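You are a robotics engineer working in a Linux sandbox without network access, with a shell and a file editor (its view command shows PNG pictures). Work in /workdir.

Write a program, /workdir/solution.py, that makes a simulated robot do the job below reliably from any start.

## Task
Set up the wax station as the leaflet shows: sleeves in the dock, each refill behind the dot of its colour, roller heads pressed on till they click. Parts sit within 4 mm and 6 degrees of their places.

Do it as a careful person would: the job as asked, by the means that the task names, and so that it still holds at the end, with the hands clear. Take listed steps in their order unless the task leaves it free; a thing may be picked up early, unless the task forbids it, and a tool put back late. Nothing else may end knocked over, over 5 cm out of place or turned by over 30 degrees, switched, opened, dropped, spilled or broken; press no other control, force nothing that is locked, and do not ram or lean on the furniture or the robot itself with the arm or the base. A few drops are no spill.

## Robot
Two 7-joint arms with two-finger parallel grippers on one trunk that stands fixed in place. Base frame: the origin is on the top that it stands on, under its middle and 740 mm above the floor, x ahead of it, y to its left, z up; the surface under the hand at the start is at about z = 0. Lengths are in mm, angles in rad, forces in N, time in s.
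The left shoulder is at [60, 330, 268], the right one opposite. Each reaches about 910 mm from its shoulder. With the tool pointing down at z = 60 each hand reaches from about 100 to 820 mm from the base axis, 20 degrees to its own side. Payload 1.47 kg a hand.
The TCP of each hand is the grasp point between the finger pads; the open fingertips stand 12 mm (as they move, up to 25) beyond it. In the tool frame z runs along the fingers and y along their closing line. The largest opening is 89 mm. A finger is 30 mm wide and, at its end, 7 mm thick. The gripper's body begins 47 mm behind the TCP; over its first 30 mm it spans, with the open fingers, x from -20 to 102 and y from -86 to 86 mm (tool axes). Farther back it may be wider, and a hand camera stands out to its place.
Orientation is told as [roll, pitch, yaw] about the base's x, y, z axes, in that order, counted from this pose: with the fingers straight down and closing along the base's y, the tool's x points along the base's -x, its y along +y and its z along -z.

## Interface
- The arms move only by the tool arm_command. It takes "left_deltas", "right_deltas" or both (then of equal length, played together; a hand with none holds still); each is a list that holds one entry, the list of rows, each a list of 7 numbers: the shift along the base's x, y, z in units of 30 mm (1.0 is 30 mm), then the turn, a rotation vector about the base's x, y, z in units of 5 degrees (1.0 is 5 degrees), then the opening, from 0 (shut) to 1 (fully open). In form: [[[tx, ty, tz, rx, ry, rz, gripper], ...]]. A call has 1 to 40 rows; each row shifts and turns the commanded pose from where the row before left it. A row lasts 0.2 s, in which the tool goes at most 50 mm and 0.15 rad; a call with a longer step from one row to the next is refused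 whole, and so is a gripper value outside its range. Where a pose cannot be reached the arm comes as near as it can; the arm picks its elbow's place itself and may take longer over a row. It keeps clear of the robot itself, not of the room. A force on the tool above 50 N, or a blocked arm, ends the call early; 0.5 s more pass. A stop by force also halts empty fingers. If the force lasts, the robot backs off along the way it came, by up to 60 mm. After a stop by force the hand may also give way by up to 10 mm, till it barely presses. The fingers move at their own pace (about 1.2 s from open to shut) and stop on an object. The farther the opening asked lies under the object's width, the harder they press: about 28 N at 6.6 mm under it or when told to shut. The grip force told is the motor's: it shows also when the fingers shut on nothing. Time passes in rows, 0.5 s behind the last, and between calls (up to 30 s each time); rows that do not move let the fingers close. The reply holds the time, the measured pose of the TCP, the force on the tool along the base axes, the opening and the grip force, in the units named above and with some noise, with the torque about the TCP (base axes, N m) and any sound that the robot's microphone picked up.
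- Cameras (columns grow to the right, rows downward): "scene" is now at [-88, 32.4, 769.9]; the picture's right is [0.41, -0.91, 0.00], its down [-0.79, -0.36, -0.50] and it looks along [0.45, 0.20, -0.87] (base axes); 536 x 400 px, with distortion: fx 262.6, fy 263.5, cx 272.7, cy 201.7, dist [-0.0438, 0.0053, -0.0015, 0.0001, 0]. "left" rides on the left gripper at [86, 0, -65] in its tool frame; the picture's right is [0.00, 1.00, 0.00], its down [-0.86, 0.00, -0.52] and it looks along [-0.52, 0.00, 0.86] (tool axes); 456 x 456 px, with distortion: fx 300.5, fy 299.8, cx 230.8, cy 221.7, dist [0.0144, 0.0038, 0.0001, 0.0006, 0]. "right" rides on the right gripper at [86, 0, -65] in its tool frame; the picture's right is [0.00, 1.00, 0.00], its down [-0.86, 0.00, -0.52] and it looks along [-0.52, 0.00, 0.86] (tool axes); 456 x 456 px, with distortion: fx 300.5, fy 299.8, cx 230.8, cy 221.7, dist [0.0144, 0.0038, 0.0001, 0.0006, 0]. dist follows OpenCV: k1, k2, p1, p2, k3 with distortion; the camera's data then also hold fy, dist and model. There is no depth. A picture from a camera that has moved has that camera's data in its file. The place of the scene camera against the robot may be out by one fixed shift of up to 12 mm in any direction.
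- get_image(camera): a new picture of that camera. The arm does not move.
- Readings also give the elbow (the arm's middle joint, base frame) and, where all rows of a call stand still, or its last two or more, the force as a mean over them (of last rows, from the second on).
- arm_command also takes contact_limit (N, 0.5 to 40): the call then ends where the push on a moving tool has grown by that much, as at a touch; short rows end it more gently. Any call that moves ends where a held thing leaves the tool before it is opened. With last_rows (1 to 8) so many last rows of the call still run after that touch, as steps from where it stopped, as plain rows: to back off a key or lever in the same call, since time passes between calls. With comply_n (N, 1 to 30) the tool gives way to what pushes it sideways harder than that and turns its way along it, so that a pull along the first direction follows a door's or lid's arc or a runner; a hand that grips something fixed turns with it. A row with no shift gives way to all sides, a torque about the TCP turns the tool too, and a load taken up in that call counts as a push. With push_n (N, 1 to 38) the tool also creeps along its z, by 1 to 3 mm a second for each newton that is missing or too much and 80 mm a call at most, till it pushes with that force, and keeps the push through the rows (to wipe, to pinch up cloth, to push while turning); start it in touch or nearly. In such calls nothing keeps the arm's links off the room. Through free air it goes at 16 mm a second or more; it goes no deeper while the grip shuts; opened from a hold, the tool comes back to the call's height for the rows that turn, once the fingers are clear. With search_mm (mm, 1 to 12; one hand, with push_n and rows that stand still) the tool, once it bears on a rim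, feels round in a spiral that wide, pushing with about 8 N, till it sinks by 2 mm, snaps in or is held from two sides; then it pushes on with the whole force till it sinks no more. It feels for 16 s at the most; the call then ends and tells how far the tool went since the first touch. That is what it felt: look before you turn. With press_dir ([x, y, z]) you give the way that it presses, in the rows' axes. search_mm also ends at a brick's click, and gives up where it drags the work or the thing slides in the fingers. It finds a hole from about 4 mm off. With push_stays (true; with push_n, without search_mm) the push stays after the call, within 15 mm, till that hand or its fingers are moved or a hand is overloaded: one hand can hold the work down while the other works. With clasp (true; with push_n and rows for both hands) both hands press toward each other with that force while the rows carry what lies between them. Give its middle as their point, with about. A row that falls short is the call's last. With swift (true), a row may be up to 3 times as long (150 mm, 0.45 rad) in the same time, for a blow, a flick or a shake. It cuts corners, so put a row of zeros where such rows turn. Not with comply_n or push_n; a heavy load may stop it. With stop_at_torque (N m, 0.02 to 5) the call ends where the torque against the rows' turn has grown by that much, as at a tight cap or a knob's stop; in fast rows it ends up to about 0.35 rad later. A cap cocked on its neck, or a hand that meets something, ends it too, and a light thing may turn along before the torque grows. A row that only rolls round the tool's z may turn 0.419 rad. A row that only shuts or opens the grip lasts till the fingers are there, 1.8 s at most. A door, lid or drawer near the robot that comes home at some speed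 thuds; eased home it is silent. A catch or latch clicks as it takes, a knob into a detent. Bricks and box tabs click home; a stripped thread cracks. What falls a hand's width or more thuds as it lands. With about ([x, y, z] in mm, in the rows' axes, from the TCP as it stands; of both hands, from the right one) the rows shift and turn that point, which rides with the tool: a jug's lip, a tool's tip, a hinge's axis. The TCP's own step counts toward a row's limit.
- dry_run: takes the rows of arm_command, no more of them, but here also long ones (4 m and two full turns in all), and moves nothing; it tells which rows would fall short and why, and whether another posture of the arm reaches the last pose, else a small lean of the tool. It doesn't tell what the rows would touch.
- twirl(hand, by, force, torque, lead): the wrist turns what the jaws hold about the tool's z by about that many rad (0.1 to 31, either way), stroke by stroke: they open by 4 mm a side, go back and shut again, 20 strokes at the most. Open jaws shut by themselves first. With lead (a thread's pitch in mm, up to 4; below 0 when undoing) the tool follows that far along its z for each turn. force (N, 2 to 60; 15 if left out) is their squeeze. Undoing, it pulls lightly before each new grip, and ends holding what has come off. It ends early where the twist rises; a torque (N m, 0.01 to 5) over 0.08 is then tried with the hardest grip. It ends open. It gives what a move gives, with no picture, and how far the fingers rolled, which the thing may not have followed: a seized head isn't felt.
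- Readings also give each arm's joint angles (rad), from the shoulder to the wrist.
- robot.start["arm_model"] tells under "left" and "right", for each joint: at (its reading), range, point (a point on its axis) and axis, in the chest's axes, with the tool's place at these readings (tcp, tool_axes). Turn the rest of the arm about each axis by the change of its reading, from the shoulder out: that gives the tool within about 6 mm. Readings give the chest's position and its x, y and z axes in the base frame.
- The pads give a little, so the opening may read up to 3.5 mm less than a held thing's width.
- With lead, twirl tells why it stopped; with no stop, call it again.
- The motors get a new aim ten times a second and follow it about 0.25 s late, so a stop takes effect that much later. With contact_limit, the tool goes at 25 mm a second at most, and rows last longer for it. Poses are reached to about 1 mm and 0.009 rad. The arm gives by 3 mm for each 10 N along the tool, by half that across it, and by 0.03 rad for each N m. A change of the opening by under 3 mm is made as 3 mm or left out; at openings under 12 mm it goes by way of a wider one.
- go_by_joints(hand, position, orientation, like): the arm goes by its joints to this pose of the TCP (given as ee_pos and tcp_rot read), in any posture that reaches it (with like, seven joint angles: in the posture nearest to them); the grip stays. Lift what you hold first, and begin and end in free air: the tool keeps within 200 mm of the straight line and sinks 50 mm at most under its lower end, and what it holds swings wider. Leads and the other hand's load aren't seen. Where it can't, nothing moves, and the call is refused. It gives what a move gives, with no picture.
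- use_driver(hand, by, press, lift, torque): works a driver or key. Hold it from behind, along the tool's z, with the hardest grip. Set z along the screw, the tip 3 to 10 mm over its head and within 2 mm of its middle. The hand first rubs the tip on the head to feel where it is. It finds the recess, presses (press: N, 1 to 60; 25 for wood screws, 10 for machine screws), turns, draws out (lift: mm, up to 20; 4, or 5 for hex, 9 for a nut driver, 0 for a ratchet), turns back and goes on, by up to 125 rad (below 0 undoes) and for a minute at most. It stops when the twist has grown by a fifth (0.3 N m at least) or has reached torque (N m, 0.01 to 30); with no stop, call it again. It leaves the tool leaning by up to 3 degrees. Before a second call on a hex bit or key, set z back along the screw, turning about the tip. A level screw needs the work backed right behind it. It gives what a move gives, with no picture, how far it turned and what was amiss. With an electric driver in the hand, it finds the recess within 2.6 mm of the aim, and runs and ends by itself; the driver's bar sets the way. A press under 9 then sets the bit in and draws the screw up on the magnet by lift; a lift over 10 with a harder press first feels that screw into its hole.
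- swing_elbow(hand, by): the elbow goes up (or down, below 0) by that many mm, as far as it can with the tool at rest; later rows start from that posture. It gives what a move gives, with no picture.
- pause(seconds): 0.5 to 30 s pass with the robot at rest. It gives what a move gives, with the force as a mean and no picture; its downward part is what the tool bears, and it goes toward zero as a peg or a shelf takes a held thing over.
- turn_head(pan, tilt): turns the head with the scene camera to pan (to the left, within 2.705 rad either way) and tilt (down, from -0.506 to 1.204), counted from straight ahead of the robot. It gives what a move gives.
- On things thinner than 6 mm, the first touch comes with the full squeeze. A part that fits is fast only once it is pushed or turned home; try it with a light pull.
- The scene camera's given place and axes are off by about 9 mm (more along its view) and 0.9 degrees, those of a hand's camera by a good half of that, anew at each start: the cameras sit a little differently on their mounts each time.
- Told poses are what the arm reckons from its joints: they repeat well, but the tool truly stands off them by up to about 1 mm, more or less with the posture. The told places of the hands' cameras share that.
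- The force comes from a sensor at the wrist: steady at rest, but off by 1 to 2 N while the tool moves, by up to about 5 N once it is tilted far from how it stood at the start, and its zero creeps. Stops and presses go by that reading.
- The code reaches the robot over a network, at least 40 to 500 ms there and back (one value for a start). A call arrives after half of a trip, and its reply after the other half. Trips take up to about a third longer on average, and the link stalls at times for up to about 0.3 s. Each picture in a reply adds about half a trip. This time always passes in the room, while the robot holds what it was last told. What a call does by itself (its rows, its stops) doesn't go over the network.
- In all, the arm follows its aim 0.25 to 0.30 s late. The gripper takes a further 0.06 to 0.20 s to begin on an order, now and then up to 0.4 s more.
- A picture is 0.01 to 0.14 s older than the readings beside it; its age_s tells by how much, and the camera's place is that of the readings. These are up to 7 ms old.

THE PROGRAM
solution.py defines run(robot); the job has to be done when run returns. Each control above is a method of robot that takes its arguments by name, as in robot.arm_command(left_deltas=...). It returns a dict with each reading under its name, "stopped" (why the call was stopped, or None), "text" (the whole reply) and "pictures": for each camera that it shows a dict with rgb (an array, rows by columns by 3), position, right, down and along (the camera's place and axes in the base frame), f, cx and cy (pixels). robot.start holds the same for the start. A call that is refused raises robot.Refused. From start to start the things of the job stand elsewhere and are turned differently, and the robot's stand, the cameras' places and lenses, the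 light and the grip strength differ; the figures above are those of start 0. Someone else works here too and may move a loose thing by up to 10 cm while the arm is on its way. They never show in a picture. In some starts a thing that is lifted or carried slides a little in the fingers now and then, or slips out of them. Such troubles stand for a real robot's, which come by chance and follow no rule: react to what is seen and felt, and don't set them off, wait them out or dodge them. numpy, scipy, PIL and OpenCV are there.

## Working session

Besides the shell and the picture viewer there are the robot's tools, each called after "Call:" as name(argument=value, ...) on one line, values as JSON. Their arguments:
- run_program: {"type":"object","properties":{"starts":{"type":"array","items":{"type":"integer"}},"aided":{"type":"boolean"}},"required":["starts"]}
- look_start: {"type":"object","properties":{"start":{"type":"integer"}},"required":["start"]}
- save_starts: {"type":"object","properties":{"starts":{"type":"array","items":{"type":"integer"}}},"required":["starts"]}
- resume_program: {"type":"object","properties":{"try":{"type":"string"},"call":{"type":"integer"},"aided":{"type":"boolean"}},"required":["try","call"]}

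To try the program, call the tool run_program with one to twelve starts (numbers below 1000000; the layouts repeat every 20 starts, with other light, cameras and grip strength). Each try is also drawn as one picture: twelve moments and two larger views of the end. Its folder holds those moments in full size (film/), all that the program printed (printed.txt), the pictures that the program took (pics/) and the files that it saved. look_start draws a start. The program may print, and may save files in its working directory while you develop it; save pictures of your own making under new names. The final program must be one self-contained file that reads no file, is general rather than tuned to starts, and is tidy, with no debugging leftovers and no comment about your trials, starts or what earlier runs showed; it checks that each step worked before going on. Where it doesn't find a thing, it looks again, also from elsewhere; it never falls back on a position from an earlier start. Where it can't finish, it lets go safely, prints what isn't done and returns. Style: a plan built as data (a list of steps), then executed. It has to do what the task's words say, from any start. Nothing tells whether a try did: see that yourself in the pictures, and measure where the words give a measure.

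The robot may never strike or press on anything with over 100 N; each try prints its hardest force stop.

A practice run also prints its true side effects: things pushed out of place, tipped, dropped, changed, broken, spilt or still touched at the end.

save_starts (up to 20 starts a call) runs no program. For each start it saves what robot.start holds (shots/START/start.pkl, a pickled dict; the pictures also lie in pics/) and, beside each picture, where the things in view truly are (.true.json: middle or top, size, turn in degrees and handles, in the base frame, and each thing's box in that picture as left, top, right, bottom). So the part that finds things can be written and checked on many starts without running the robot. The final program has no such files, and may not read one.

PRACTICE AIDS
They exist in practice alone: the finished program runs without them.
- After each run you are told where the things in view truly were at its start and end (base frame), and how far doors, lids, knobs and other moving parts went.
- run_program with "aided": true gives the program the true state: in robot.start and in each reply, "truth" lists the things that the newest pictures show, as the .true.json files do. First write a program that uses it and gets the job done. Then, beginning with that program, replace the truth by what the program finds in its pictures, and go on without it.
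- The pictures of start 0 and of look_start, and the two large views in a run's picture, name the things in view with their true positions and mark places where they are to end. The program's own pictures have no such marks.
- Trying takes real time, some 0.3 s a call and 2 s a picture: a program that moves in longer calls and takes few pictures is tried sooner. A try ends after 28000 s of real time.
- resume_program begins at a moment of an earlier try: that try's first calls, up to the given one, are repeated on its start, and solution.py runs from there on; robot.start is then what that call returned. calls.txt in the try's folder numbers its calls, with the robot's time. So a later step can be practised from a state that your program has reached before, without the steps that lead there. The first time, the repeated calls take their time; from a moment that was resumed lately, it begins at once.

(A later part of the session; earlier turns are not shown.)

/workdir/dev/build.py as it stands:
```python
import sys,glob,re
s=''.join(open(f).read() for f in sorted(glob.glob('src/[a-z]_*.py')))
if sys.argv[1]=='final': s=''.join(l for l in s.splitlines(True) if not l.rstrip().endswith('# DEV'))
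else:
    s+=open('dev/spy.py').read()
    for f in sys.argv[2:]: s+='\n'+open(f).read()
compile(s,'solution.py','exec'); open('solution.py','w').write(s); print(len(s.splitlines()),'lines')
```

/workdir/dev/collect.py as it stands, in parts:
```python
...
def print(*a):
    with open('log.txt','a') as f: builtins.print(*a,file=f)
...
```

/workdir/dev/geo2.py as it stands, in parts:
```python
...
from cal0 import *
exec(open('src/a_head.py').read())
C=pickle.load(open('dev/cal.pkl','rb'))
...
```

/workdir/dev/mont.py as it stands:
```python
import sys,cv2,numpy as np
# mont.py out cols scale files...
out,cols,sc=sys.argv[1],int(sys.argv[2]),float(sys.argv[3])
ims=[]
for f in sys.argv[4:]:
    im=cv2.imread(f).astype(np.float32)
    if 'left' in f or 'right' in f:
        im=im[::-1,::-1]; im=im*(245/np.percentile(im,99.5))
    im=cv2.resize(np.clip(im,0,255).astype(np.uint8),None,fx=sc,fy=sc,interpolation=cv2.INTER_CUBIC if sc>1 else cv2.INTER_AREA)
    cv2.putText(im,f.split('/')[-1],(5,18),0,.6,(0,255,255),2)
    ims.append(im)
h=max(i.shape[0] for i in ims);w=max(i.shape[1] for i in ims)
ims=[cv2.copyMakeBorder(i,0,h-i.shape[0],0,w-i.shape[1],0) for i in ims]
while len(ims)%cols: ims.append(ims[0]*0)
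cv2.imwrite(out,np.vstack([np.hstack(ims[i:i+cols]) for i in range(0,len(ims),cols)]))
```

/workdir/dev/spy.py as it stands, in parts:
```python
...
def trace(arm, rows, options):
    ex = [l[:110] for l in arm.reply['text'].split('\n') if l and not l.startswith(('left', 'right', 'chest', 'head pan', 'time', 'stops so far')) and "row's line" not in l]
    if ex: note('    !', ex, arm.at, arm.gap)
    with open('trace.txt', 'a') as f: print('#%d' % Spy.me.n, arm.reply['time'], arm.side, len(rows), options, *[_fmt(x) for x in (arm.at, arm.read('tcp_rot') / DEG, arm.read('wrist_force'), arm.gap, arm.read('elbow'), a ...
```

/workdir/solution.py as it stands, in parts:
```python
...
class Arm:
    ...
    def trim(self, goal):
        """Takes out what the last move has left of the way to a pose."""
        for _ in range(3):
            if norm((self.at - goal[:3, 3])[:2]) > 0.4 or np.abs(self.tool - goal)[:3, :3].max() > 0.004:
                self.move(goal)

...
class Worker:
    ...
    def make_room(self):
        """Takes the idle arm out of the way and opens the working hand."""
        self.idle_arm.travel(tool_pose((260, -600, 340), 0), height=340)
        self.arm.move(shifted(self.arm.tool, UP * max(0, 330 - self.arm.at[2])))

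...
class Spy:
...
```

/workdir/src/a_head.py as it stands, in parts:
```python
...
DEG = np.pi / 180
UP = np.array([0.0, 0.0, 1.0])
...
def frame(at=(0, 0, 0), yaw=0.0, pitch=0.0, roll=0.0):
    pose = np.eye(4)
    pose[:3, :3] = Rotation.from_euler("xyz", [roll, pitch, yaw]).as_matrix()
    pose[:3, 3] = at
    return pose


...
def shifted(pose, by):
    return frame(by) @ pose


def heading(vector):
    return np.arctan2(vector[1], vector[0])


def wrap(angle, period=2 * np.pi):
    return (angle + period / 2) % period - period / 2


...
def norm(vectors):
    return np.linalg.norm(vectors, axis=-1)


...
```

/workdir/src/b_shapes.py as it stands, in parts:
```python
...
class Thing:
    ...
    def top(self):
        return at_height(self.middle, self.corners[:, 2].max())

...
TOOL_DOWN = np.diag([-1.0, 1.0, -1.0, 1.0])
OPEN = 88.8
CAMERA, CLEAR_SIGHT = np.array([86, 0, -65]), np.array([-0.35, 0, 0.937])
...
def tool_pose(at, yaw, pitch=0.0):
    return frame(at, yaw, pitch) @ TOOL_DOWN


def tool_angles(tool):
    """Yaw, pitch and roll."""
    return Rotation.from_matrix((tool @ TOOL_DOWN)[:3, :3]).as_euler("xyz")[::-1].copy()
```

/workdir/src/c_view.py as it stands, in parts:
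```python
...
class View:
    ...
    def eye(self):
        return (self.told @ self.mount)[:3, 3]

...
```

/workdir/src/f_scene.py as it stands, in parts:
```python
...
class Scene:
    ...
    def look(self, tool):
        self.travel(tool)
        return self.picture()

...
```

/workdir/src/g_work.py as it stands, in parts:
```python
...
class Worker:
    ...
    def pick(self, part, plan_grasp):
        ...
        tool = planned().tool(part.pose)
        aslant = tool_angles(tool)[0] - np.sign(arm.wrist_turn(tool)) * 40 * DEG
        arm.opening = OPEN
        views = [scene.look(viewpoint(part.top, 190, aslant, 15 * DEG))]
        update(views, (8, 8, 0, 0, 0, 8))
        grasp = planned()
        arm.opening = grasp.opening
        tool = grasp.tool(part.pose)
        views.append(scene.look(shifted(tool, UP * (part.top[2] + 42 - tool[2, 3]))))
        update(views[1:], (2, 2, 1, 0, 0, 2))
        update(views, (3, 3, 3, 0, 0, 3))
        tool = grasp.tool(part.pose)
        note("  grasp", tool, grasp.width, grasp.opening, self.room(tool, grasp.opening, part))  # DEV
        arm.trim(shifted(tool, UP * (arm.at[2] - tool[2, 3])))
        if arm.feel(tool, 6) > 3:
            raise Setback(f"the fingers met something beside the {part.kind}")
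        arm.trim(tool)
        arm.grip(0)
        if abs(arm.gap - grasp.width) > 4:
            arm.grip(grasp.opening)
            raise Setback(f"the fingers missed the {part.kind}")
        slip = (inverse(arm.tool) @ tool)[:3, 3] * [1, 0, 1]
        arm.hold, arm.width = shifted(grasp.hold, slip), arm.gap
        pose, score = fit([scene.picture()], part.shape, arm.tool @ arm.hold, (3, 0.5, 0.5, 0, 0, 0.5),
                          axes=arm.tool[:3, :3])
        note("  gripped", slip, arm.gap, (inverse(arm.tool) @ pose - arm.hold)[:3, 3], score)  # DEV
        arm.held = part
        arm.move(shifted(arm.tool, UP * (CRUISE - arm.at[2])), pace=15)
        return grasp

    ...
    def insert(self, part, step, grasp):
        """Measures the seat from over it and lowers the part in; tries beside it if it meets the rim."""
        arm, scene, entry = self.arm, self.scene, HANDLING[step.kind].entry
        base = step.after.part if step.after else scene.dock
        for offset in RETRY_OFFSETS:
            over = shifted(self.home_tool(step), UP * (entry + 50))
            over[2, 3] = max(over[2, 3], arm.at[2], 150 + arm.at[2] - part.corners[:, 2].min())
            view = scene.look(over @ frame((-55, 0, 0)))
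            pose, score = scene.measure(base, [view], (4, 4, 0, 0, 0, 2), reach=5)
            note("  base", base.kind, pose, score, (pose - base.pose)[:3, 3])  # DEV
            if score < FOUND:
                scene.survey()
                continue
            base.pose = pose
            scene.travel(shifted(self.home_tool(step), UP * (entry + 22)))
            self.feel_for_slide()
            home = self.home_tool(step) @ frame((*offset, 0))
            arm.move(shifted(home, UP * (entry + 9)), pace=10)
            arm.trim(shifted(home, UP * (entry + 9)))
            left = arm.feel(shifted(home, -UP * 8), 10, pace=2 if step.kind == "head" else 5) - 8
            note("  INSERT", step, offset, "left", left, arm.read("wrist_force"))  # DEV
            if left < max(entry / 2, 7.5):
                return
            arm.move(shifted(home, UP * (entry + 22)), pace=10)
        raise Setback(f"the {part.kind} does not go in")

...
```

```bash
cd /workdir && cut -c1-220 runs/009_start2/log.txt; tail -32 runs/009_start2/trace.txt | cut -c1-200
```

```text
#12 large dock <342.9 129.9 0.0 y-91.5 t0>(err -6.1 -5.1 0.0 y-0.5) [0.43, 0.27, 0.31, 0.21, 0.33, 0.21]
#28 calib 22 0.23 <349.1 134.1 0.0 y-91.6 t0> <-7.1 2.4 7.6 y0.1 t0>
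#28 calib 21 0.22 <349.1 134.2 0.0 y-91.6 t0> <-7.0 2.3 7.6 y0.0 t0>
#28 calib 21 0.23 <349.1 134.2 0.0 y-91.6 t0> <-7.0 2.3 7.6 y0.0 t0>
#28 dots [0.24 1.16 -0.53 0.19 0.48 -0.40] [-0.04 -0.02]
#28 large rack <319.7 -140.3 0.0 y-89.9 t0> [0.65, 0.57, 0.34, 0.26, 0.29, 0.27]
#28 large board <320.7 419.1 0.0 y-90.2 t0> [0.77, 0.77, 0.6, 0.6, 0.6, 0.6]
#28 large leaflet <583.9 128.2 -0.0 y-91.8 t0> [0.8, 0.8, 0.2, 0.19, 0.24, 0.18, 0.55, 0.54, 0.2, 0.21, 0.17, 0.17, 0.2, 0.19, 0.51, 0.51]
#28 found sleeve <309.3 539.3 5.2 y37.7 t0>(err 1.3 -0.7 -0.8 y-0.3) 0.86
#28 found head <279.6 -60.2 3.3 y-89.9 t0>(err -0.4 -0.2 -2.7 y0.1) 0.78
#28 found sleeve <320.9 331.0 6.3 y-90.2 t0>(err 0.9 -1.0 0.3 y-0.2) 0.74
#28 found head <297.7 -235.0 3.8 y76.7 t0>(err -0.3 -0.0 -2.2 y0.7) 0.69
#28 found sleeve <320.9 419.5 5.1 y89.8 t0>(err 0.9 -0.5 -0.9 y-0.2) 0.70
#28 found head <279.7 -140.2 4.3 y89.8 t0>(err -0.3 -0.2 -1.7 y-0.2) 0.65
#28 found refill <359.8 -140.3 8.5 y-90.3 t0>(err -0.2 -0.3 0.5 y-0.3) 0.64
#28 found refill <360.4 -68.8 8.2 y-89.8 t0>(err 0.4 -0.8 0.2 y0.2) 0.61
#28 found refill <361.2 -212.6 8.2 y-83.9 t0>(err 1.2 -0.6 0.2 y6.1) 0.64
#28 STEP sleeve in bay 1
#30   measure sleeve <308.9 539.6 5.2 y-142.1 t0>(err 0.9 -0.4 -0.8 y-0.1) 0.73 1.00
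#32   measure sleeve <308.6 540.0 5.6 y-142.2 t0>(err 0.6 -0.0 -0.4 y-0.2) 0.72 1.00
#32   measure sleeve <308.7 539.8 5.5 y-141.9 t0>(err 0.7 -0.2 -0.5 y0.1) 0.68 1.00
#32   grasp <308.7 539.8 95.1 y38.1 t180> 38 54 37.56
#41   gripped [0.27 0.00 0.70] 38.00 [0.20 -0.41 0.20] 0.59
#44   base dock <348.3 134.1 0.0 y-92.3 t0>(err -0.7 -0.9 0.0 y-1.3) 0.62 [-0.80 -0.11 0.00]
#46   slide [0.37 0.32 -0.11] 0.57 [0.34, 0.48, 0.57, 0.52, 0.38, 0.36, 0.33, 0.36, 0.36] <359.2 212.0 68.1 y87.6 t0>(err 0.3 -1.1 0.1 y-0.4)
#51   INSERT sleeve in bay 1 (0, 0) left -0.40 [-1.00 -0.30 0.80]
#57   CHECK sleeve <360.2 211.5 17.1 y-92.2 t0>(err 0.2 -0.5 -0.9 y-0.2) [0.70 -0.21 -0.87] 0.65
#57 STEP sleeve in bay 2
#59   measure sleeve <321.0 331.1 6.3 y-90.4 t0>(err 1.0 -0.9 0.3 y-0.4) 0.70 1.00
#61   measure sleeve <320.6 330.9 5.5 y-90.1 t0>(err 0.6 -1.1 -0.5 y-0.1) 0.74 0.99
#61   measure sleeve <320.7 331.1 5.3 y-90.2 t0>(err 0.7 -0.9 -0.7 y-0.2) 0.69 1.00
#61   grasp <320.7 331.1 94.9 y-90.2 t180> 38 54 23.93
#68   gripped [0.23 0.00 0.37] 38.00 [0.10 -0.08 -0.29] 0.54
#71   base dock <349.2 133.9 0.0 y-91.7 t0>(err 0.2 -1.1 0.0 y-0.7) 0.65 [0.89 -0.17 0.00]
#73   slide [0.21 -0.06 0.60] 0.53 [0.45, 0.48, 0.53, 0.52, 0.32, 0.34, 0.31, 0.33, 0.35] <357.1 133.7 67.7 y-91.8 t0>(err 0.2 -0.5 -1.3 y0.2)
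#78   INSERT sleeve in bay 2 (0, 0) left -0.26 [-0.10 0.20 0.60]
#84   CHECK sleeve <357.9 133.3 17.0 y-91.6 t0>(err -0.1 -0.7 -1.0 y0.4) [0.64 -0.30 -0.95] 0.68
#84 STEP sleeve in bay 3
#86   measure sleeve <320.7 419.7 5.1 y-90.1 t0>(err 0.7 -0.3 -0.9 y-0.1) 0.72 1.00
#88   measure sleeve <320.1 419.9 5.7 y-90.1 t0>(err 0.1 -0.1 -0.3 y-0.1) 0.67 1.00
#88   measure sleeve <320.3 419.8 5.6 y-89.9 t0>(err 0.3 -0.2 -0.4 y0.1) 0.63 1.00
#88   grasp <320.3 419.8 95.2 y90.1 t180> 38 54 128.92
#97   gripped [-0.03 0.00 0.35] 38.00 [0.54 -0.60 0.06] 0.52
#100   base dock <349.5 134.3 0.0 y-91.6 t0>(err 0.5 -0.7 0.0 y-0.6) 0.66 [0.25 0.45 0.00]
#101     ! ['the left forearm leant on something, up to 49 N', 'hardest press of base, trunk or arm so far: 47 N'] [357.30 110.90 244.90] 38.00
#102     ! ['the left forearm leant on something, up to 44 N', 'hardest press of base, trunk or arm so far: 47 N'] [355.70 110.30 245.20] 38.00
#102 SETBACK sleeve in bay 3 the arm does not reach there
#103     ! ['the left forearm leant on something, up to 22 N', 'hardest press of base, trunk or arm so far: 47 N'] [354.80 110.10 245.40] 38.00
#104     ! ['the left forearm leant on something, up to 35 N', 'hardest press of base, trunk or arm so far: 47 N', 'stopped in row 2 (left hand): the arm was blocked (forearm on something outside); the commanded pose is 
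#105     ! ['the left forearm leant on something, up to 6 N', 'hardest press of base, trunk or arm so far: 47 N'] [354.30 109.90 245.30] 48.30
#106     ! ['the left forearm leant on something, up to 27 N', 'hardest press of base, trunk or arm so far: 47 N', 'stopped in row 2 (left hand): the arm was blocked (forearm on something outside); the commanded pose is 
#66 106.8 left 2 {} [320.70 331.20 95.20] [-0.17 0.00 89.67] [-0.20 0.10 0.30] 54.00 [-40.00 371.90 544.90] [0.25 -0.54 -0.30 2.94 -0.23 0.73 -1.41]
#67 108.2 left 1 {} [320.70 331.30 95.30] [-0.17 0.00 89.67] [-0.40 0.20 0.60] 38.00 [-40.00 371.90 544.90] [0.25 -0.54 -0.30 2.94 -0.23 0.73 -1.41]
#69 110.9 left 9 {} [320.50 330.20 215.20] [-0.11 0.00 89.61] [-0.30 0.00 -1.20] 38.00 [-100.10 387.00 513.10] [0.27 -0.78 -0.23 2.70 -0.17 1.20 -1.41]
#70 113.0 left 7 {} [358.70 189.90 239.80] [-0.40 -0.23 88.06] [-0.10 0.00 -1.00] 38.00 [-24.00 368.90 550.90] [0.44 -0.49 0.00 2.47 -0.00 1.16 -1.16]
#72 115.2 left 7 {} [357.30 133.70 157.70] [0.11 -0.11 88.18] [-0.10 0.10 -1.00] 38.00 [28.00 341.00 563.90] [0.48 -0.29 0.10 2.55 0.04 0.88 -1.05]
#74 116.8 left 3 {} [356.50 134.00 145.10] [0.11 -0.11 88.18] [-0.10 0.00 -1.00] 38.00 [33.80 338.10 564.10] [0.48 -0.27 0.10 2.57 0.04 0.84 -1.05]
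#75 117.8 left 2 {} [357.80 133.80 143.50] [0.00 0.40 88.18] [-0.20 0.00 -0.90] 38.00 [35.10 337.00 565.10] [0.48 -0.26 0.09 2.57 0.04 0.83 -1.05]
#76 119.0 left 2 {} [357.50 133.90 144.70] [0.11 -0.11 88.69] [-0.20 -0.10 -1.10] 38.00 [35.10 337.00 565.10] [0.48 -0.26 0.10 2.57 0.04 0.84 -1.04]
#77 120.0 left 2 {} [357.20 134.00 144.20] [0.17 -0.11 88.18] [-0.30 -0.10 -1.10] 38.00 [35.10 337.00 565.10] [0.48 -0.26 0.10 2.57 0.04 0.84 -1.05]
#78 122.7 left 9 {'contact_limit': 10} [357.80 133.40 107.10] [-0.29 0.00 88.29] [-0.10 0.20 0.60] 38.00 [57.00 324.90 566.00] [0.48 -0.18 0.11 2.62 0.02 0.70 -1.03]
#79 123.9 left 1 {} [357.10 134.50 106.80] [-0.29 0.00 88.29] [-0.20 0.10 0.20] 52.50 [56.00 326.30 566.00] [0.48 -0.18 0.10 2.62 0.02 0.69 -1.03]
#80 126.0 left 7 {} [356.90 133.50 215.20] [-0.29 0.00 88.29] [-0.10 0.00 0.30] 52.50 [5.00 353.10 560.20] [0.48 -0.38 0.09 2.45 0.04 1.06 -1.05]
#81 127.0 left 2 {} [357.60 133.80 225.00] [0.23 0.11 88.29] [0.00 -0.10 0.20] 88.80 [4.70 353.90 560.00] [0.48 -0.38 0.09 2.42 0.04 1.10 -1.05]
#83 128.5 left 3 {} [358.50 194.00 224.70] [-0.29 0.00 88.41] [0.00 0.00 0.20] 88.80 [-22.90 368.00 551.00] [0.43 -0.49 0.00 2.51 -0.00 1.11 -1.17]
#85 134.1 left 21 {} [290.70 383.80 215.00] [0.00 15.01 -130.52] [-0.10 0.30 0.50] 88.80 [-161.20 223.90 436.90] [-0.39 -1.14 0.28 2.92 0.11 1.14 0.59]
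#87 137.1 left 9 {} [320.60 420.20 147.20] [0.00 -0.11 -89.90] [-0.10 0.10 0.40] 54.00 [-29.90 231.20 533.90] [-0.69 -0.62 0.37 2.81 0.27 0.94 1.03]
#89 138.4 left 2 {} [320.50 420.20 147.20] [0.11 -0.11 -89.90] [-0.10 0.10 0.40] 54.00 [-29.90 231.20 533.90] [-0.69 -0.63 0.37 2.81 0.27 0.94 1.03]
#90 139.4 left 2 {} [320.80 418.90 147.20] [0.00 -0.11 -89.90] [0.00 0.20 0.40] 54.00 [-29.90 231.20 533.90] [-0.69 -0.63 0.37 2.81 0.27 0.94 1.03]
#91 140.5 left 2 {} [319.60 419.90 147.20] [-0.11 0.40 -89.90] [-0.10 0.20 0.30] 54.00 [-30.90 230.10 533.00] [-0.69 -0.63 0.37 2.81 0.26 0.94 1.03]
#92 143.3 left 11 {'contact_limit': 6} [320.70 420.00 95.10] [-0.11 -0.11 -89.90] [-0.30 0.50 0.40] 54.00 [3.00 255.00 550.10] [-0.69 -0.48 0.41 2.88 0.28 0.72 1.03]
#93 144.4 left 2 {} [321.00 420.10 95.20] [0.00 -0.11 -89.90] [-0.20 0.00 0.50] 54.00 [3.00 255.00 550.10] [-0.69 -0.48 0.41 2.88 0.28 0.72 1.03]
#94 145.4 left 2 {} [319.80 419.80 95.40] [0.00 -0.11 -89.90] [-0.10 -0.10 0.40] 54.00 [0.90 255.10 550.10] [-0.69 -0.48 0.41 2.89 0.28 0.72 1.03]
#95 146.5 left 2 {} [319.90 419.80 95.40] [0.00 -0.11 -89.90] [0.00 0.10 0.40] 54.00 [2.10 255.30 550.00] [-0.69 -0.48 0.41 2.89 0.28 0.72 1.03]
#96 148.5 left 1 {} [320.00 419.80 95.50] [0.00 -0.11 -89.90] [0.10 0.10 0.40] 38.00 [2.10 255.30 550.00] [-0.69 -0.48 0.41 2.89 0.28 0.72 1.03]
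#98 151.2 left 9 {} [320.00 419.70 214.90] [0.00 -0.11 -89.90] [-0.10 0.00 -1.10] 38.00 [-49.00 215.00 520.20] [-0.71 -0.73 0.33 2.67 0.23 1.19 1.02]
#99 157.4 left 28 {} [357.60 109.30 239.70] [0.11 0.23 88.41] [-0.20 0.00 -1.00] 38.00 [2.00 331.70 559.90] [0.30 -0.36 0.30 2.35 0.12 1.14 -1.06]
#101 163.7 left 55 {} [357.30 110.90 244.90] [0.40 0.34 -101.01] [-0.30 0.10 -1.00] 38.00 [344.90 347.00 183.10] [2.99 -2.01 -0.54 2.16 -1.41 2.66 -3.06]
#102 164.7 left 55 {} [355.70 110.30 245.20] [0.17 0.52 -101.53] [-0.20 0.10 -1.10] 38.00 [345.10 346.80 184.10] [2.99 -2.01 -0.54 2.16 -1.41 2.66 -3.06]
#103 165.6 left 50 {'contact_limit': 5} [354.80 110.10 245.40] [0.00 0.29 -101.81] [0.10 0.20 -0.90] 38.00 [345.10 346.80 184.10] [2.99 -2.01 -0.54 2.16 -1.40 2.66 -3.06]
#104 166.6 left 50 {'contact_limit': 5} [354.30 109.90 245.30] [0.11 0.57 -101.99] [0.00 0.20 -1.10] 38.00 [345.00 345.10 184.00] [2.99 -2.01 -0.54 2.16 -1.40 2.66 -3.06]
#105 167.6 left 1 {} [354.30 109.90 245.30] [0.11 0.57 -101.99] [-0.10 0.10 0.20] 48.30 [345.00 345.10 184.00] [2.99 -2.01 -0.54 2.16 -1.40 2.66 -3.06]
#106 168.7 left 50 {} [355.00 111.80 247.00] [0.40 0.57 -102.10] [0.00 0.00 0.40] 48.30 [345.00 342.00 183.00] [3.01 -2.01 -0.52 2.16 -1.41 2.68 -3.06]
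```

```bash
cd /workdir && cat > src/e_arm.py <<'E'


# ---------------------------------------------------------------- moving

CRUISE = 215    # from this height of the TCP on, the empty hand clears all the things


class Setback(Exception):
    """Something was not as expected; the step starts over with a fresh look."""


class Arm:
    def __init__(self, robot, side):
        self.robot, self.side, self.reply = robot, side, robot.start
        self.shoulder = np.array([60, 330 if side == "left" else -330, 268])
        self.wrist_zero = self.bearing(self.tool) - self.read("joint angles")[6]
        self.aim = self.coordinates(self.tool)    # where the motors are believed to aim
        self.opening = OPEN
        self.held = None                          # the thing in the fingers
        self.hold = np.eye(4)                     # its pose in the tool's frame
        self.width = 0.0                          # the gap of the fingers on it

    def read(self, name):
        return np.array(self.reply[f"{self.side}_{name}"], float)

    @property
    def at(self):
        return self.read("ee_pos")

    @property
    def tool(self):
        return frame(self.at, *self.read("tcp_rot")[::-1]) @ TOOL_DOWN

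    @property
    def gap(self):
        return float(self.read("finger_gap"))

    @property
    def push(self):
        return self.read("wrist_force")[2]

    def heard(self, *sounds):
        lines = [line for line in self.reply["text"].splitlines() if "heard" in line]
        return any(sound in line for sound in sounds for line in lines)

    def bearing(self, tool):
        return tool_angles(tool)[0] - heading(tool[:3, 3] - self.shoulder)

    def wrist_turn(self, tool):
        """How far the wrist is turned from the middle of its range in this pose."""
        return wrap(self.bearing(tool) - self.wrist_zero)

    def coordinates(self, tool):
        """Place, yaw, pitch and roll, the yaw counted so that the wrist stays in its range."""
        yaw = heading(tool[:3, 3] - self.shoulder) + self.wrist_zero + self.wrist_turn(tool)
        return np.r_[tool[:3, 3], yaw, tool_angles(tool)[1:]]

    def row(self, shift=(0, 0, 0), turn=(0, 0, 0)):
        return np.r_[np.divide(shift, 30), np.divide(turn, 5 * DEG), self.opening / OPEN].tolist()

    def rows(self, goals, pace=40.0):
        """The rows that lead through the poses, at a pace in mm a row."""
        rows, stops = [], [self.aim] + [self.coordinates(goal) for goal in goals]
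        for start, end in zip(stops, stops[1:]):
            count = 1 + int(max(norm((end - start)[:3]) / pace, norm((end - start)[3:]) / 0.13))
            path = [frame(p[:3], *p[3:]) for p in np.linspace(start, end, count + 1)]
            for a, b in zip(path, path[1:]):
                turn = Rotation.from_matrix(b[:3, :3] @ a[:3, :3].T).as_rotvec()
                rows.append(self.row((b - a)[:3, 3], turn))
        return rows

    def play(self, rows, **options):
        """Runs the rows; tells whether they ran to their end."""
        for first in range(0, len(rows), 40):
            deltas = {f"{self.side}_deltas": [rows[first:first + 40]]}
            self.reply = self.robot.arm_command(**deltas, **options)
            self.aim = self.coordinates(self.tool)
            trace(self, rows, options)  # DEV
            if self.held:
                self.held.pose = self.tool @ self.hold
                if "left the tool" in self.reply["text"] or self.gap < self.width - 4:
                    self.held = None
                    raise Setback("it slipped out of the fingers")
            if self.reply["stopped"]:
                return False
        return True

    def move(self, *goals, pace=40.0):
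        """Moves through free air."""
        if not self.play(self.rows(goals, pace) + [self.row()]):
            raise Setback("the arm was stopped on its way")
        miss = self.aim - self.coordinates(goals[-1])
        if norm(miss[:3]) < 2:    # that little is mostly play in the joints
            self.aim -= 0.6 * miss

    def move_exactly(self, goal, pace=10.0):
        for _ in range(3):
            self.move(goal, pace=pace)
            if norm((self.at - goal[:3, 3])[:2]) < 0.8:
                break
        if norm(self.at - goal[:3, 3]) > 3:
            raise Setback("the arm does not reach there")

    def feel(self, goal, limit, pace=5.0):
        """Moves slowly till a touch of that many N; tells how far the goal is still away."""
        self.play(self.rows([goal], pace), contact_limit=limit)
        return norm(goal[:3, 3] - self.at)

    def grip(self, opening):
        self.opening = min(opening, OPEN)
        self.play([self.row()])

    def travel(self, goal, height=CRUISE):
        """Goes up to a safe height, across, and down to the pose."""
        self.move(*[raised_to(pose, height) for pose in (self.tool, goal) if pose[2, 3] < height - 3], goal)


def viewpoint(target, distance, yaw, pitch):
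    """The tool's pose for a look at a point past the fingers, at least from that distance."""
    tool = tool_pose(target, yaw, pitch)
    sight, camera = tool[:3, :3] @ CLEAR_SIGHT, tool[:3, :3] @ CAMERA
    distance = max(distance, (target[2] - camera[2] - CRUISE) / sight[2])
    return shifted(tool, -distance * sight - camera)
E
python3 - <<'E'
s=open('src/a_head.py').read()
s=s.replace('''def heading(''','''def raised_to(pose, z):
    return shifted(pose, UP * (z - pose[2, 3]))


def heading(''')
open('src/a_head.py','w').write(s)
s=open('src/g_work.py').read()
s=s.replace("arm.trim(shifted(tool, UP * (arm.at[2] - tool[2, 3])))","arm.move_exactly(raised_to(tool, part.top[2] + 30))").replace("        arm.trim(tool)\n","")
s=s.replace("""            arm.move(shifted(home, UP * (entry + 9)), pace=10)
            arm.trim(shifted(home, UP * (entry + 9)))""","""            arm.move_exactly(shifted(home, UP * (entry + 9)))""")
s=s.replace("shifted(tool, UP * (part.top[2] + 42 - tool[2, 3]))","raised_to(tool, part.top[2] + 42)").replace("shifted(arm.tool, UP * (CRUISE - arm.at[2]))","raised_to(arm.tool, CRUISE)")
open('src/g_work.py','w').write(s)
E
grep -n trim src/*; python3 dev/build.py dev && python3 -c "import solution"
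```

```text
1072 lines
```

Call:
run_program(starts=[2], aided=true)

```text
start 2: the program ran to its end; ended at 371 s after 254 calls; force stops 0; side effects: none; picture: runs/010_start2/film.png
truly, at the start (base frame, mm): wax heater dock middle [349.0, 135.0, 23.0], turned -91.0 degrees; heater sleeve middle [308.0, 540.0, 56.0], turned 38.0 degrees; honey wax refill middle [360.0, -140.0, 66.0], turned -90.0 degrees; heater sleeve middle [320.0, 420.0, 56.0], turned -90.0 degrees; aloe wax refill middle [360.0, -212.0, 66.0], turned -90.0 degrees; heater sleeve middle [320.0, 332.0, 56.0], turned -90.0 degrees; berry wax refill middle [360.0, -68.0, 66.0], turned -90.0 degrees; roller head middle [280.0, -60.0, 21.0], turned -90.0 degrees; roller head middle [280.0, -140.0, 21.0], turned -90.0 degrees; roller head middle [298.0, -235.0, 21.0], turned 76.0 degrees; wax station leaflet middle [582.0, 129.0, 133.0], turned -92.0 degrees; wax refill board middle [320.0, -140.0, 15.0], turned -90.0 degrees
truly, at the end (base frame, mm): wax heater dock middle [349.0, 135.0, 23.0], turned -91.0 degrees; heater sleeve middle [360.0, 212.0, 68.0], turned -92.0 degrees; honey wax refill middle [360.0, 213.0, 88.0], turned -92.0 degrees; heater sleeve middle [358.0, 135.0, 68.0], turned 88.0 degrees; aloe wax refill middle [358.0, 136.0, 88.0], turned -92.0 degrees; heater sleeve middle [356.0, 56.0, 68.0], turned -91.0 degrees; berry wax refill middle [355.0, 56.0, 88.0], turned -92.0 degrees; roller head middle [358.0, 136.0, 153.0], turned -93.0 degrees; roller head middle [360.0, 213.0, 153.0], turned -92.0 degrees; roller head middle [355.0, 56.0, 153.0], turned 88.0 degrees; heater sleeve board middle [320.0, 420.0, 3.0], turned -90.0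 degrees
```

```bash
cd /workdir && grep -v -e measure -e found -e large -e calib -e grasp runs/010_start2/log.txt | sed 's/\[0\.[0-9]*, .*[0-9]\] </</' | cut -c1-150 | tail -n +17
```

```text
#77 STEP sleeve in bay 3
#85   gripped [0.06 0.00 -0.19] 38.00 [0.18 -0.62 -0.47] 0.64
#88   base dock <349.9 133.8 0.0 y-91.8 t0>(err 0.9 -1.2 0.0 y-0.8) 0.68 [0.47 0.01 0.00]
#90   slide [0.27 -0.35 0.70] 0.59 <356.0 55.2 68.0 y-92.0 t0>(err -0.2 -0.7 -1.0 y0.0)
#92   INSERT sleeve in bay 3 (0, 0) left -0.18 [-0.60 0.60 1.10]
#98   CHECK sleeve <356.2 55.5 17.4 y-91.7 t0>(err 0.2 -0.5 -0.6 y0.3) [0.81 -0.01 -0.64] 0.68
#98 STEP refill in bay 1
#106   gripped [0.26 0.00 -0.05] 22.90 [-0.66 -0.90 0.23] 0.37
#109   base sleeve <360.9 211.1 18.0 y-91.8 t0>(err 0.9 -0.9 0.0 y0.2) 0.66 [0.49 -0.32 0.00]
#111   slide [0.24 1.71 -4.86] 0.60 <362.0 210.4 139.9 y-91.8 t0>(err 0.7 -0.6 -0.1 y0.2)
#113   INSERT refill in bay 1 (0, 0) left -4.82 [-3.10 1.60 7.50]
#120   CHECK refill <361.1 210.9 29.7 y-91.5 t0>(err 1.1 -1.1 -0.3 y0.5) [0.24 -0.11 -0.32] 0.70
#120 STEP refill in bay 2
#128   gripped [0.36 -0.00 -1.10] 22.90 [0.15 -0.82 -0.26] 0.58
#131   base sleeve <358.4 133.5 18.0 y-92.4 t0>(err 0.4 -0.5 0.0 y-0.4) 0.70 [0.27 -0.11 0.00]
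#133   slide [0.69 0.49 -0.35] 0.68 <358.2 133.0 140.2 y-92.6 t0>(err 0.3 -0.1 0.2 y0.4)
#135   INSERT refill in bay 2 (0, 0) left -0.28 [-1.10 0.10 0.90]
#141   CHECK refill <358.7 134.0 30.4 y-92.4 t0>(err 0.7 0.0 0.4 y-0.4) [0.30 0.46 0.39] 0.69
#141 STEP refill in bay 3
#149   gripped [0.21 0.00 0.55] 23.10 [-1.70 -0.21 0.63] 0.52
#152   base sleeve <355.3 55.1 18.0 y-91.9 t0>(err -0.7 -0.9 0.0 y0.1) 0.63 [-0.89 -0.40 0.00]
#154   slide [-0.20 1.22 -5.80] 0.61 <355.6 54.6 140.1 y-91.6 t0>(err -0.4 -0.3 -0.9 y0.4)
#156   INSERT refill in bay 3 (0, 0) left -6.66 [-0.70 0.20 3.10]
#162   CHECK refill <355.1 54.7 29.4 y-92.3 t0>(err 0.1 -0.3 -0.6 y-0.3) [-0.18 -0.46 -0.60] 0.71
#162 STEP head in bay 1
#170   gripped [0.21 0.00 -0.36] 24.80 [0.14 -0.47 0.45] 0.61
#173   base refill <360.3 210.9 30.0 y-91.6 t0>(err 0.3 -1.1 -0.0 y-0.6) 0.79 [-0.79 -0.05 0.00]
#175   slide [0.58 -0.27 -0.13] 0.59 <359.7 210.0 167.7 y-91.6 t0>(err -0.4 -1.0 -1.3 y0.4)
#177   INSERT head in bay 1 (0, 0) left 4.04 [0.00 0.00 -1.30]
#178     press [0.20 -0.30 -0.20] [-0.50 0.10 2.60]
#179     press [-0.30 -0.30 -0.30] [-1.20 0.10 7.00]
#180     press [0.70 -0.20 -0.20] [-2.70 0.00 11.20]
#181     press [0.90 -0.30 -0.60] [-3.00 1.20 14.30]
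#182     press [0.00 -0.40 -1.50] [-2.00 -0.30 15.90]
#183     ! ['heard: snap'] [360.30 211.00 164.40] 24.80
#183     press [-0.40 -0.10 -4.80] [-1.80 -0.20 14.00]
#191   CHECK head <359.7 211.9 137.5 y-91.8 t0>(err -0.3 -1.1 -0.5 y0.2) [-0.62 0.96 -0.50] 0.65
#191 STEP head in bay 2
#199   gripped [-0.35 -0.00 -0.14] 24.80 [-0.37 -0.65 0.45] 0.62
#202   base refill <358.2 134.1 30.0 y-92.7 t0>(err 0.2 0.1 0.0 y-0.7) 0.76 [-0.58 0.09 0.00]
#204   slide [0.57 0.35 -0.50] 0.55 <357.5 133.7 168.1 y-92.3 t0>(err -0.5 -1.3 -0.9 y-0.3)
#206   INSERT head in bay 2 (0, 0) left 4.79 [-0.20 0.10 1.00]
#207     press [-0.80 -0.20 0.10] [-0.70 1.40 5.00]
#208     press [0.70 -0.10 0.20] [-2.10 0.30 8.90]
#209     press [0.80 -0.30 0.00] [-1.60 1.90 12.60]
#210     press [-0.10 -0.30 -0.60] [-2.10 1.40 16.10]
#211     press [0.30 -0.40 -0.70] [-3.10 1.90 19.10]
#212     press [0.10 -0.60 -2.40] [-2.90 2.10 20.00]
#213     press [0.50 -0.50 -2.60] [-4.90 1.80 24.70]
#214     press [0.50 -0.40 -2.80] [-4.30 0.90 26.10]
#215     ! ['heard: snap'] [358.80 133.30 163.80] 24.80
#215     press [-0.30 -0.30 -6.70] [-3.80 0.50 22.90]
#223   CHECK head <357.9 134.5 137.4 y-93.0 t0>(err -0.1 -1.5 -0.6 y0.0) [-0.23 0.35 -0.65] 0.64
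#223 STEP head in bay 3
#231   gripped [0.10 -0.00 -0.20] 24.80 [0.02 -0.65 0.11] 0.60
#234   base refill <355.4 54.2 30.0 y-92.3 t0>(err 0.4 -0.8 0.0 y-0.3) 0.73 [0.29 -0.45 0.00]
#236   slide [0.56 0.22 -0.51] 0.63 <356.1 54.2 168.4 y-92.2 t0>(err 0.0 -0.8 -1.6 y-0.2)
#238   INSERT head in bay 3 (0, 0) left 4.01 [-0.30 1.10 0.50]
#239     press [0.20 0.20 0.00] [-0.30 1.80 2.60]
#240     press [0.10 0.10 0.00] [-0.40 3.10 6.60]
#241     press [0.30 -0.10 -0.10] [-1.20 4.70 10.90]
#242     press [0.90 -0.40 -1.00] [-2.10 5.70 14.10]
#243     press [0.80 -0.40 -1.40] [-1.90 6.10 17.10]
#244     press [0.20 -0.40 -1.90] [-0.90 6.00 19.40]
#245     ! ['heard: snap'] [356.00 54.30 164.40] 24.80
#245     press [0.10 0.00 -5.30] [0.10 4.60 16.00]
#253   CHECK head <355.4 55.1 137.5 y-92.4 t0>(err 0.4 -0.9 -0.5 y-0.4) [-0.01 0.87 -0.49] 0.65
```

View /workdir/runs/010_start2/film.png

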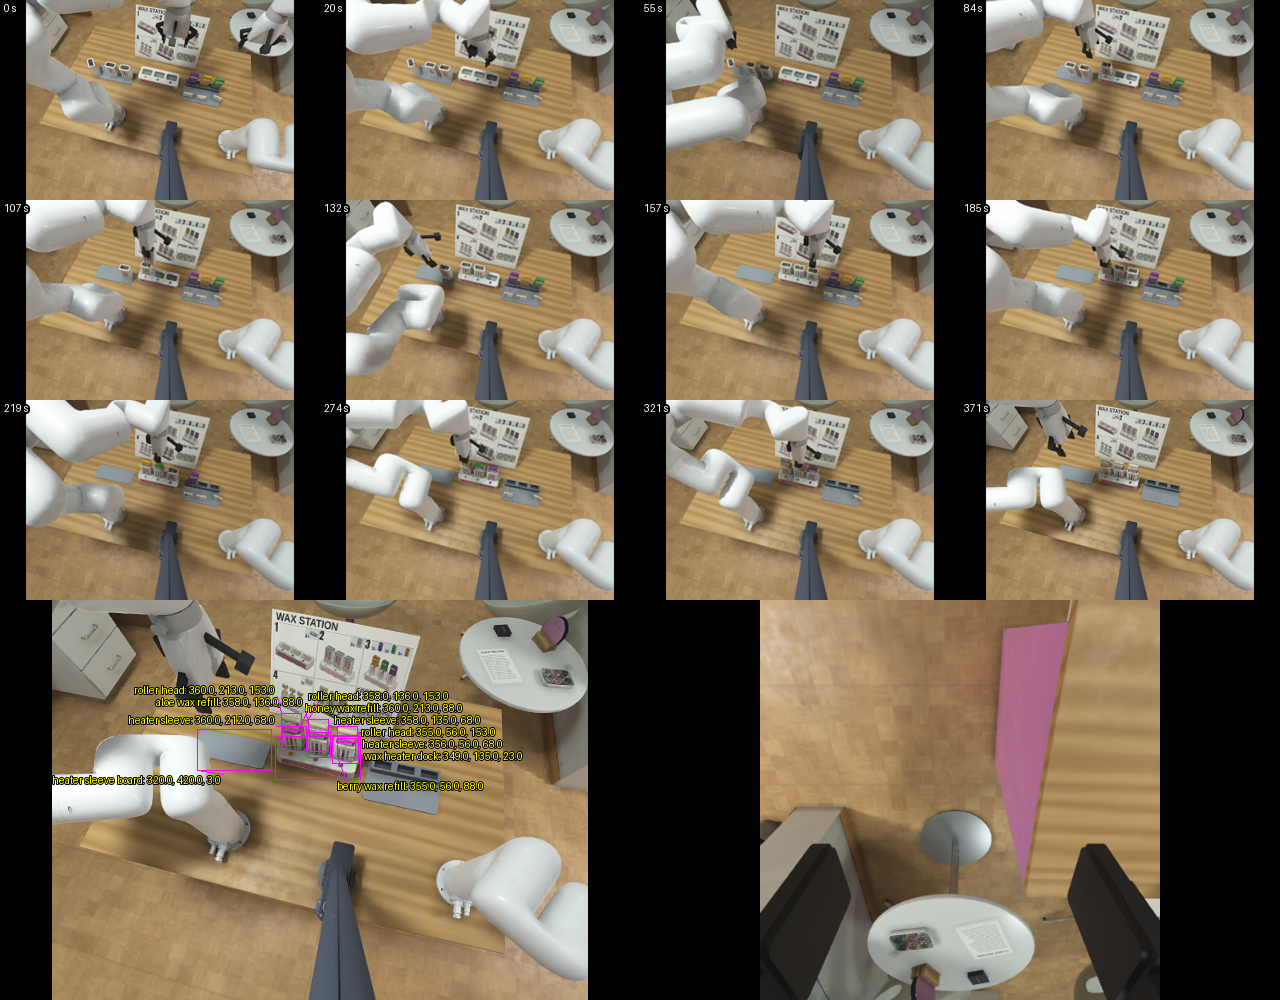

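```bash
cd /workdir && python3 dev/build.py final && cp solution.py dev/v1.py && cat > dev/x1.py <<'E'
def run(robot):
    robot = Spy(robot); w = Worker(robot); robot.worker = w; w.make_room(); arm=w.arm
    w.scene.look(viewpoint(np.array([360,-190,100]),200,170*DEG,-15*DEG))
    for at,yaw,p in (((180,60,30),115,35),((180,60,30),115,65),((180,60,90),115,-55),((900,0,100),90,0),((320,420,30),200,45),((320,420,30),110,45)):
        r=robot.dry_run(left_deltas=[arm.rows([tool_pose(at,yaw*DEG,p*DEG)])])
        print(at,yaw,p,{k:v for k,v in r.items() if k!='truth'})
E
python3 dev/build.py dev dev/x1.py
```

```text
Traceback (most recent call last):
  File "/workdir/dev/build.py", line 7, in <module>
    compile(s,'solution.py','exec'); open('solution.py','w').write(s); print(len(s.splitlines()),'lines')
    ~~~~~~~^^^^^^^^^^^^^^^^^^^^^^^^
  File "solution.py", line 971
    arm, line = self.arm, self.arm.at
IndentationError: expected an indented block after function definition on line 969
Traceback (most recent call last):
  File "/workdir/dev/build.py", line 6, in <module>
    for f in sys.argv[2:]: s+='\n'+open(f).read()
                                   ~~~~^^^
FileNotFoundError: [Errno 2] No such file or directory: 'dev/x1.py'
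```

Call:
run_program(starts=[2], aided=true)

```text
start 2: the program ran to its end; ended at 365 s after 251 calls; force stops 0; side effects: none; picture: runs/011_start2/film.png
truly, at the start (base frame, mm): wax heater dock middle [349.0, 135.0, 23.0], turned -91.0 degrees; heater sleeve middle [308.0, 540.0, 56.0], turned 38.0 degrees; honey wax refill middle [360.0, -140.0, 66.0], turned -90.0 degrees; heater sleeve middle [320.0, 420.0, 56.0], turned -90.0 degrees; aloe wax refill middle [360.0, -212.0, 66.0], turned -90.0 degrees; heater sleeve middle [320.0, 332.0, 56.0], turned -90.0 degrees; berry wax refill middle [360.0, -68.0, 66.0], turned -90.0 degrees; roller head middle [280.0, -60.0, 21.0], turned -90.0 degrees; roller head middle [280.0, -140.0, 21.0], turned -90.0 degrees; roller head middle [298.0, -235.0, 21.0], turned 76.0 degrees; wax station leaflet middle [582.0, 129.0, 133.0], turned -92.0 degrees; wax refill board middle [320.0, -140.0, 15.0], turned -90.0 degrees
truly, at the end (base frame, mm): wax heater dock middle [349.0, 135.0, 23.0], turned -91.0 degrees; heater sleeve middle [360.0, 212.0, 68.0], turned -92.0 degrees; honey wax refill middle [360.0, 211.0, 88.0], turned -92.0 degrees; heater sleeve middle [357.0, 134.0, 68.0], turned 88.0 degrees; aloe wax refill middle [358.0, 133.0, 88.0], turned -92.0 degrees; heater sleeve middle [356.0, 56.0, 68.0], turned -92.0 degrees; berry wax refill middle [356.0, 57.0, 88.0], turned -92.0 degrees; roller head middle [358.0, 133.0, 153.0], turned -92.0 degrees; roller head middle [360.0, 211.0, 153.0], turned -92.0 degrees; roller head middle [356.0, 57.0, 153.0], turned 88.0 degrees; heater sleeve board middle [320.0, 420.0, 3.0], turned -90.0 degrees
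```

```bash
cd /workdir && python3 dev/mont.py pics/a.png 1 1.2 $(ls runs/011_start2/pics/*left.png | tail -1)
```

```text
(no output)
```

View /workdir/pics/a.png

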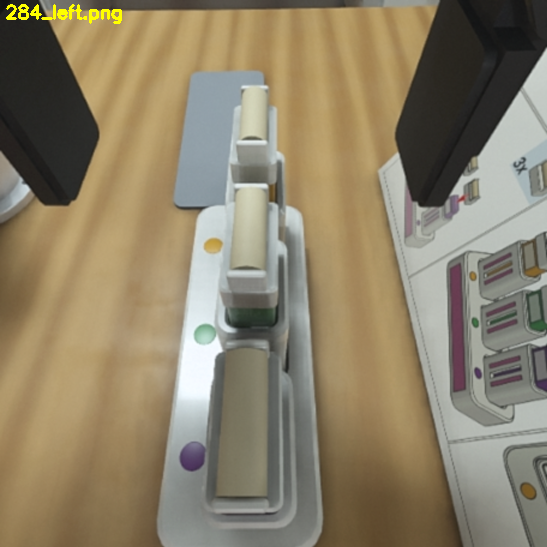

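```bash
cd /workdir && cat > dev/x1.py <<'E'
def run(robot):
    robot = Spy(robot); w = Worker(robot); robot.worker = w; w.make_room(); arm=w.arm
    w.scene.look(viewpoint(np.array([360,-190,100]),200,170*DEG,-15*DEG))
    for at,yaw,p in (((180,60,30),115,35),((180,60,30),115,65),((180,60,90),115,-55),((900,0,100),90,0),((320,420,30),200,45),((320,420,30),110,45)):
        r=robot.dry_run(left_deltas=[arm.rows([tool_pose(at,yaw*DEG,p*DEG)])])
        print(at,yaw,p,{k:v for k,v in r.items() if k!='truth'})
E
python3 dev/build.py dev dev/x1.py
```

```text
1079 lines
```

Call:
run_program(starts=[2], aided=true)

```text
start 2: the program ran to its end; ended at 11 s after 10 calls; force stops 0; side effects: none; picture: runs/012_start2/film.png
truly, at the start (base frame, mm): wax heater dock middle [349.0, 135.0, 23.0], turned -91.0 degrees; heater sleeve middle [308.0, 540.0, 56.0], turned 38.0 degrees; honey wax refill middle [360.0, -140.0, 66.0], turned -90.0 degrees; heater sleeve middle [320.0, 420.0, 56.0], turned -90.0 degrees; aloe wax refill middle [360.0, -212.0, 66.0], turned -90.0 degrees; heater sleeve middle [320.0, 332.0, 56.0], turned -90.0 degrees; berry wax refill middle [360.0, -68.0, 66.0], turned -90.0 degrees; roller head middle [280.0, -60.0, 21.0], turned -90.0 degrees; roller head middle [280.0, -140.0, 21.0], turned -90.0 degrees; roller head middle [298.0, -235.0, 21.0], turned 76.0 degrees; wax station leaflet middle [582.0, 129.0, 133.0], turned -92.0 degrees; wax refill board middle [320.0, -140.0, 15.0], turned -90.0 degrees
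truly, at the end (base frame, mm): wax heater dock middle [349.0, 135.0, 23.0], turned -91.0 degrees; heater sleeve middle [308.0, 540.0, 56.0], turned 38.0 degrees; honey wax refill middle [360.0, -140.0, 66.0], turned -90.0 degrees; aloe wax refill middle [360.0, -212.0, 66.0], turned -90.0 degrees; heater sleeve middle [320.0, 332.0, 56.0], turned -90.0 degrees; berry wax refill middle [360.0, -68.0, 66.0], turned -90.0 degrees; roller head middle [280.0, -60.0, 21.0], turned -90.0 degrees; roller head middle [280.0, -140.0, 21.0], turned -90.0 degrees; roller head middle [298.0, -235.0, 21.0], turned 76.0 degrees; wax refill board middle [320.0, -140.0, 15.0], turned -90.0 degrees; wax station leaflet middle [582.0, 129.0, 133.0], turned -92.0 degrees
(180, 60, 30) 115 35 {'stopped': None, 'text': 'every row is in reach', 'every row is in reach': '', 'pictures': {}}
(180, 60, 30) 115 65 {'stopped': None, 'text': "left hand would fall short: row 14 (row 14: the arm would meet the robot's body; short by 24.0 mm and 0.105 rad; no clear posture reaches the last pose from here; it does with the tool turned by [-0.087, 0.192, -0.471] rad about the base axes)", 'left hand would fall short': "row 14 (row 14: the arm would meet the robot's body; short by 24.0 mm and 0.105 rad; no clear posture reaches the last pose from here; it does with the tool turned by [-0.087, 0.192, -0.471] rad about the base axes)", 'pictures': {}}
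(180, 60, 90) 115 -55 {'stopped': None, 'text': 'every row is in reach', 'every row is in reach': '', 'pictures': {}}
(900, 0, 100) 90 0 {'stopped': None, 'text': 'left hand would fall short: row 5, 6, 7, 8, 9, 10, 11, 12, 13, 14, 15 (row 5: the arm is stretched; short by 39.0 mm and 0.087 rad; no clear posture reaches the last pose from here)', 'left hand would fall short': 'row 5, 6, 7, 8, 9, 10, 11, 12, 13, 14, 15 (row 5: the arm is stretched; short by 39.0 mm and 0.087 rad; no clear posture reaches the last pose from here)', 'pictures': {}}
(320, 420, 30) 200 45 {'stopped': None, 'text': "left hand would fall short: row 17 (row 17: the arm would meet the robot's body; short by 32.0 mm and 0.052 rad; no clear posture reaches the last pose from here; it does with the tool turned by [0.175, 0.07, 0.192] rad about the base axes)", 'left hand would fall short': "row 17 (row 17: the arm would meet the robot's body; short by 32.0 mm and 0.052 rad; no clear posture reaches the last pose from here; it does with the tool turned by [0.175, 0.07, 0.192] rad about the base axes)", 'pictures': {}}
(320, 420, 30) 110 45 {'stopped': None, 'text': 'every row is in reach', 'every row is in reach': '', 'pictures': {}}
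```

```bash
cd /workdir && python3 dev/mont.py pics/a.png 1 1.2 $(ls runs/012_start2/pics/*left.png | tail -1)
```

```text
(no output)
```

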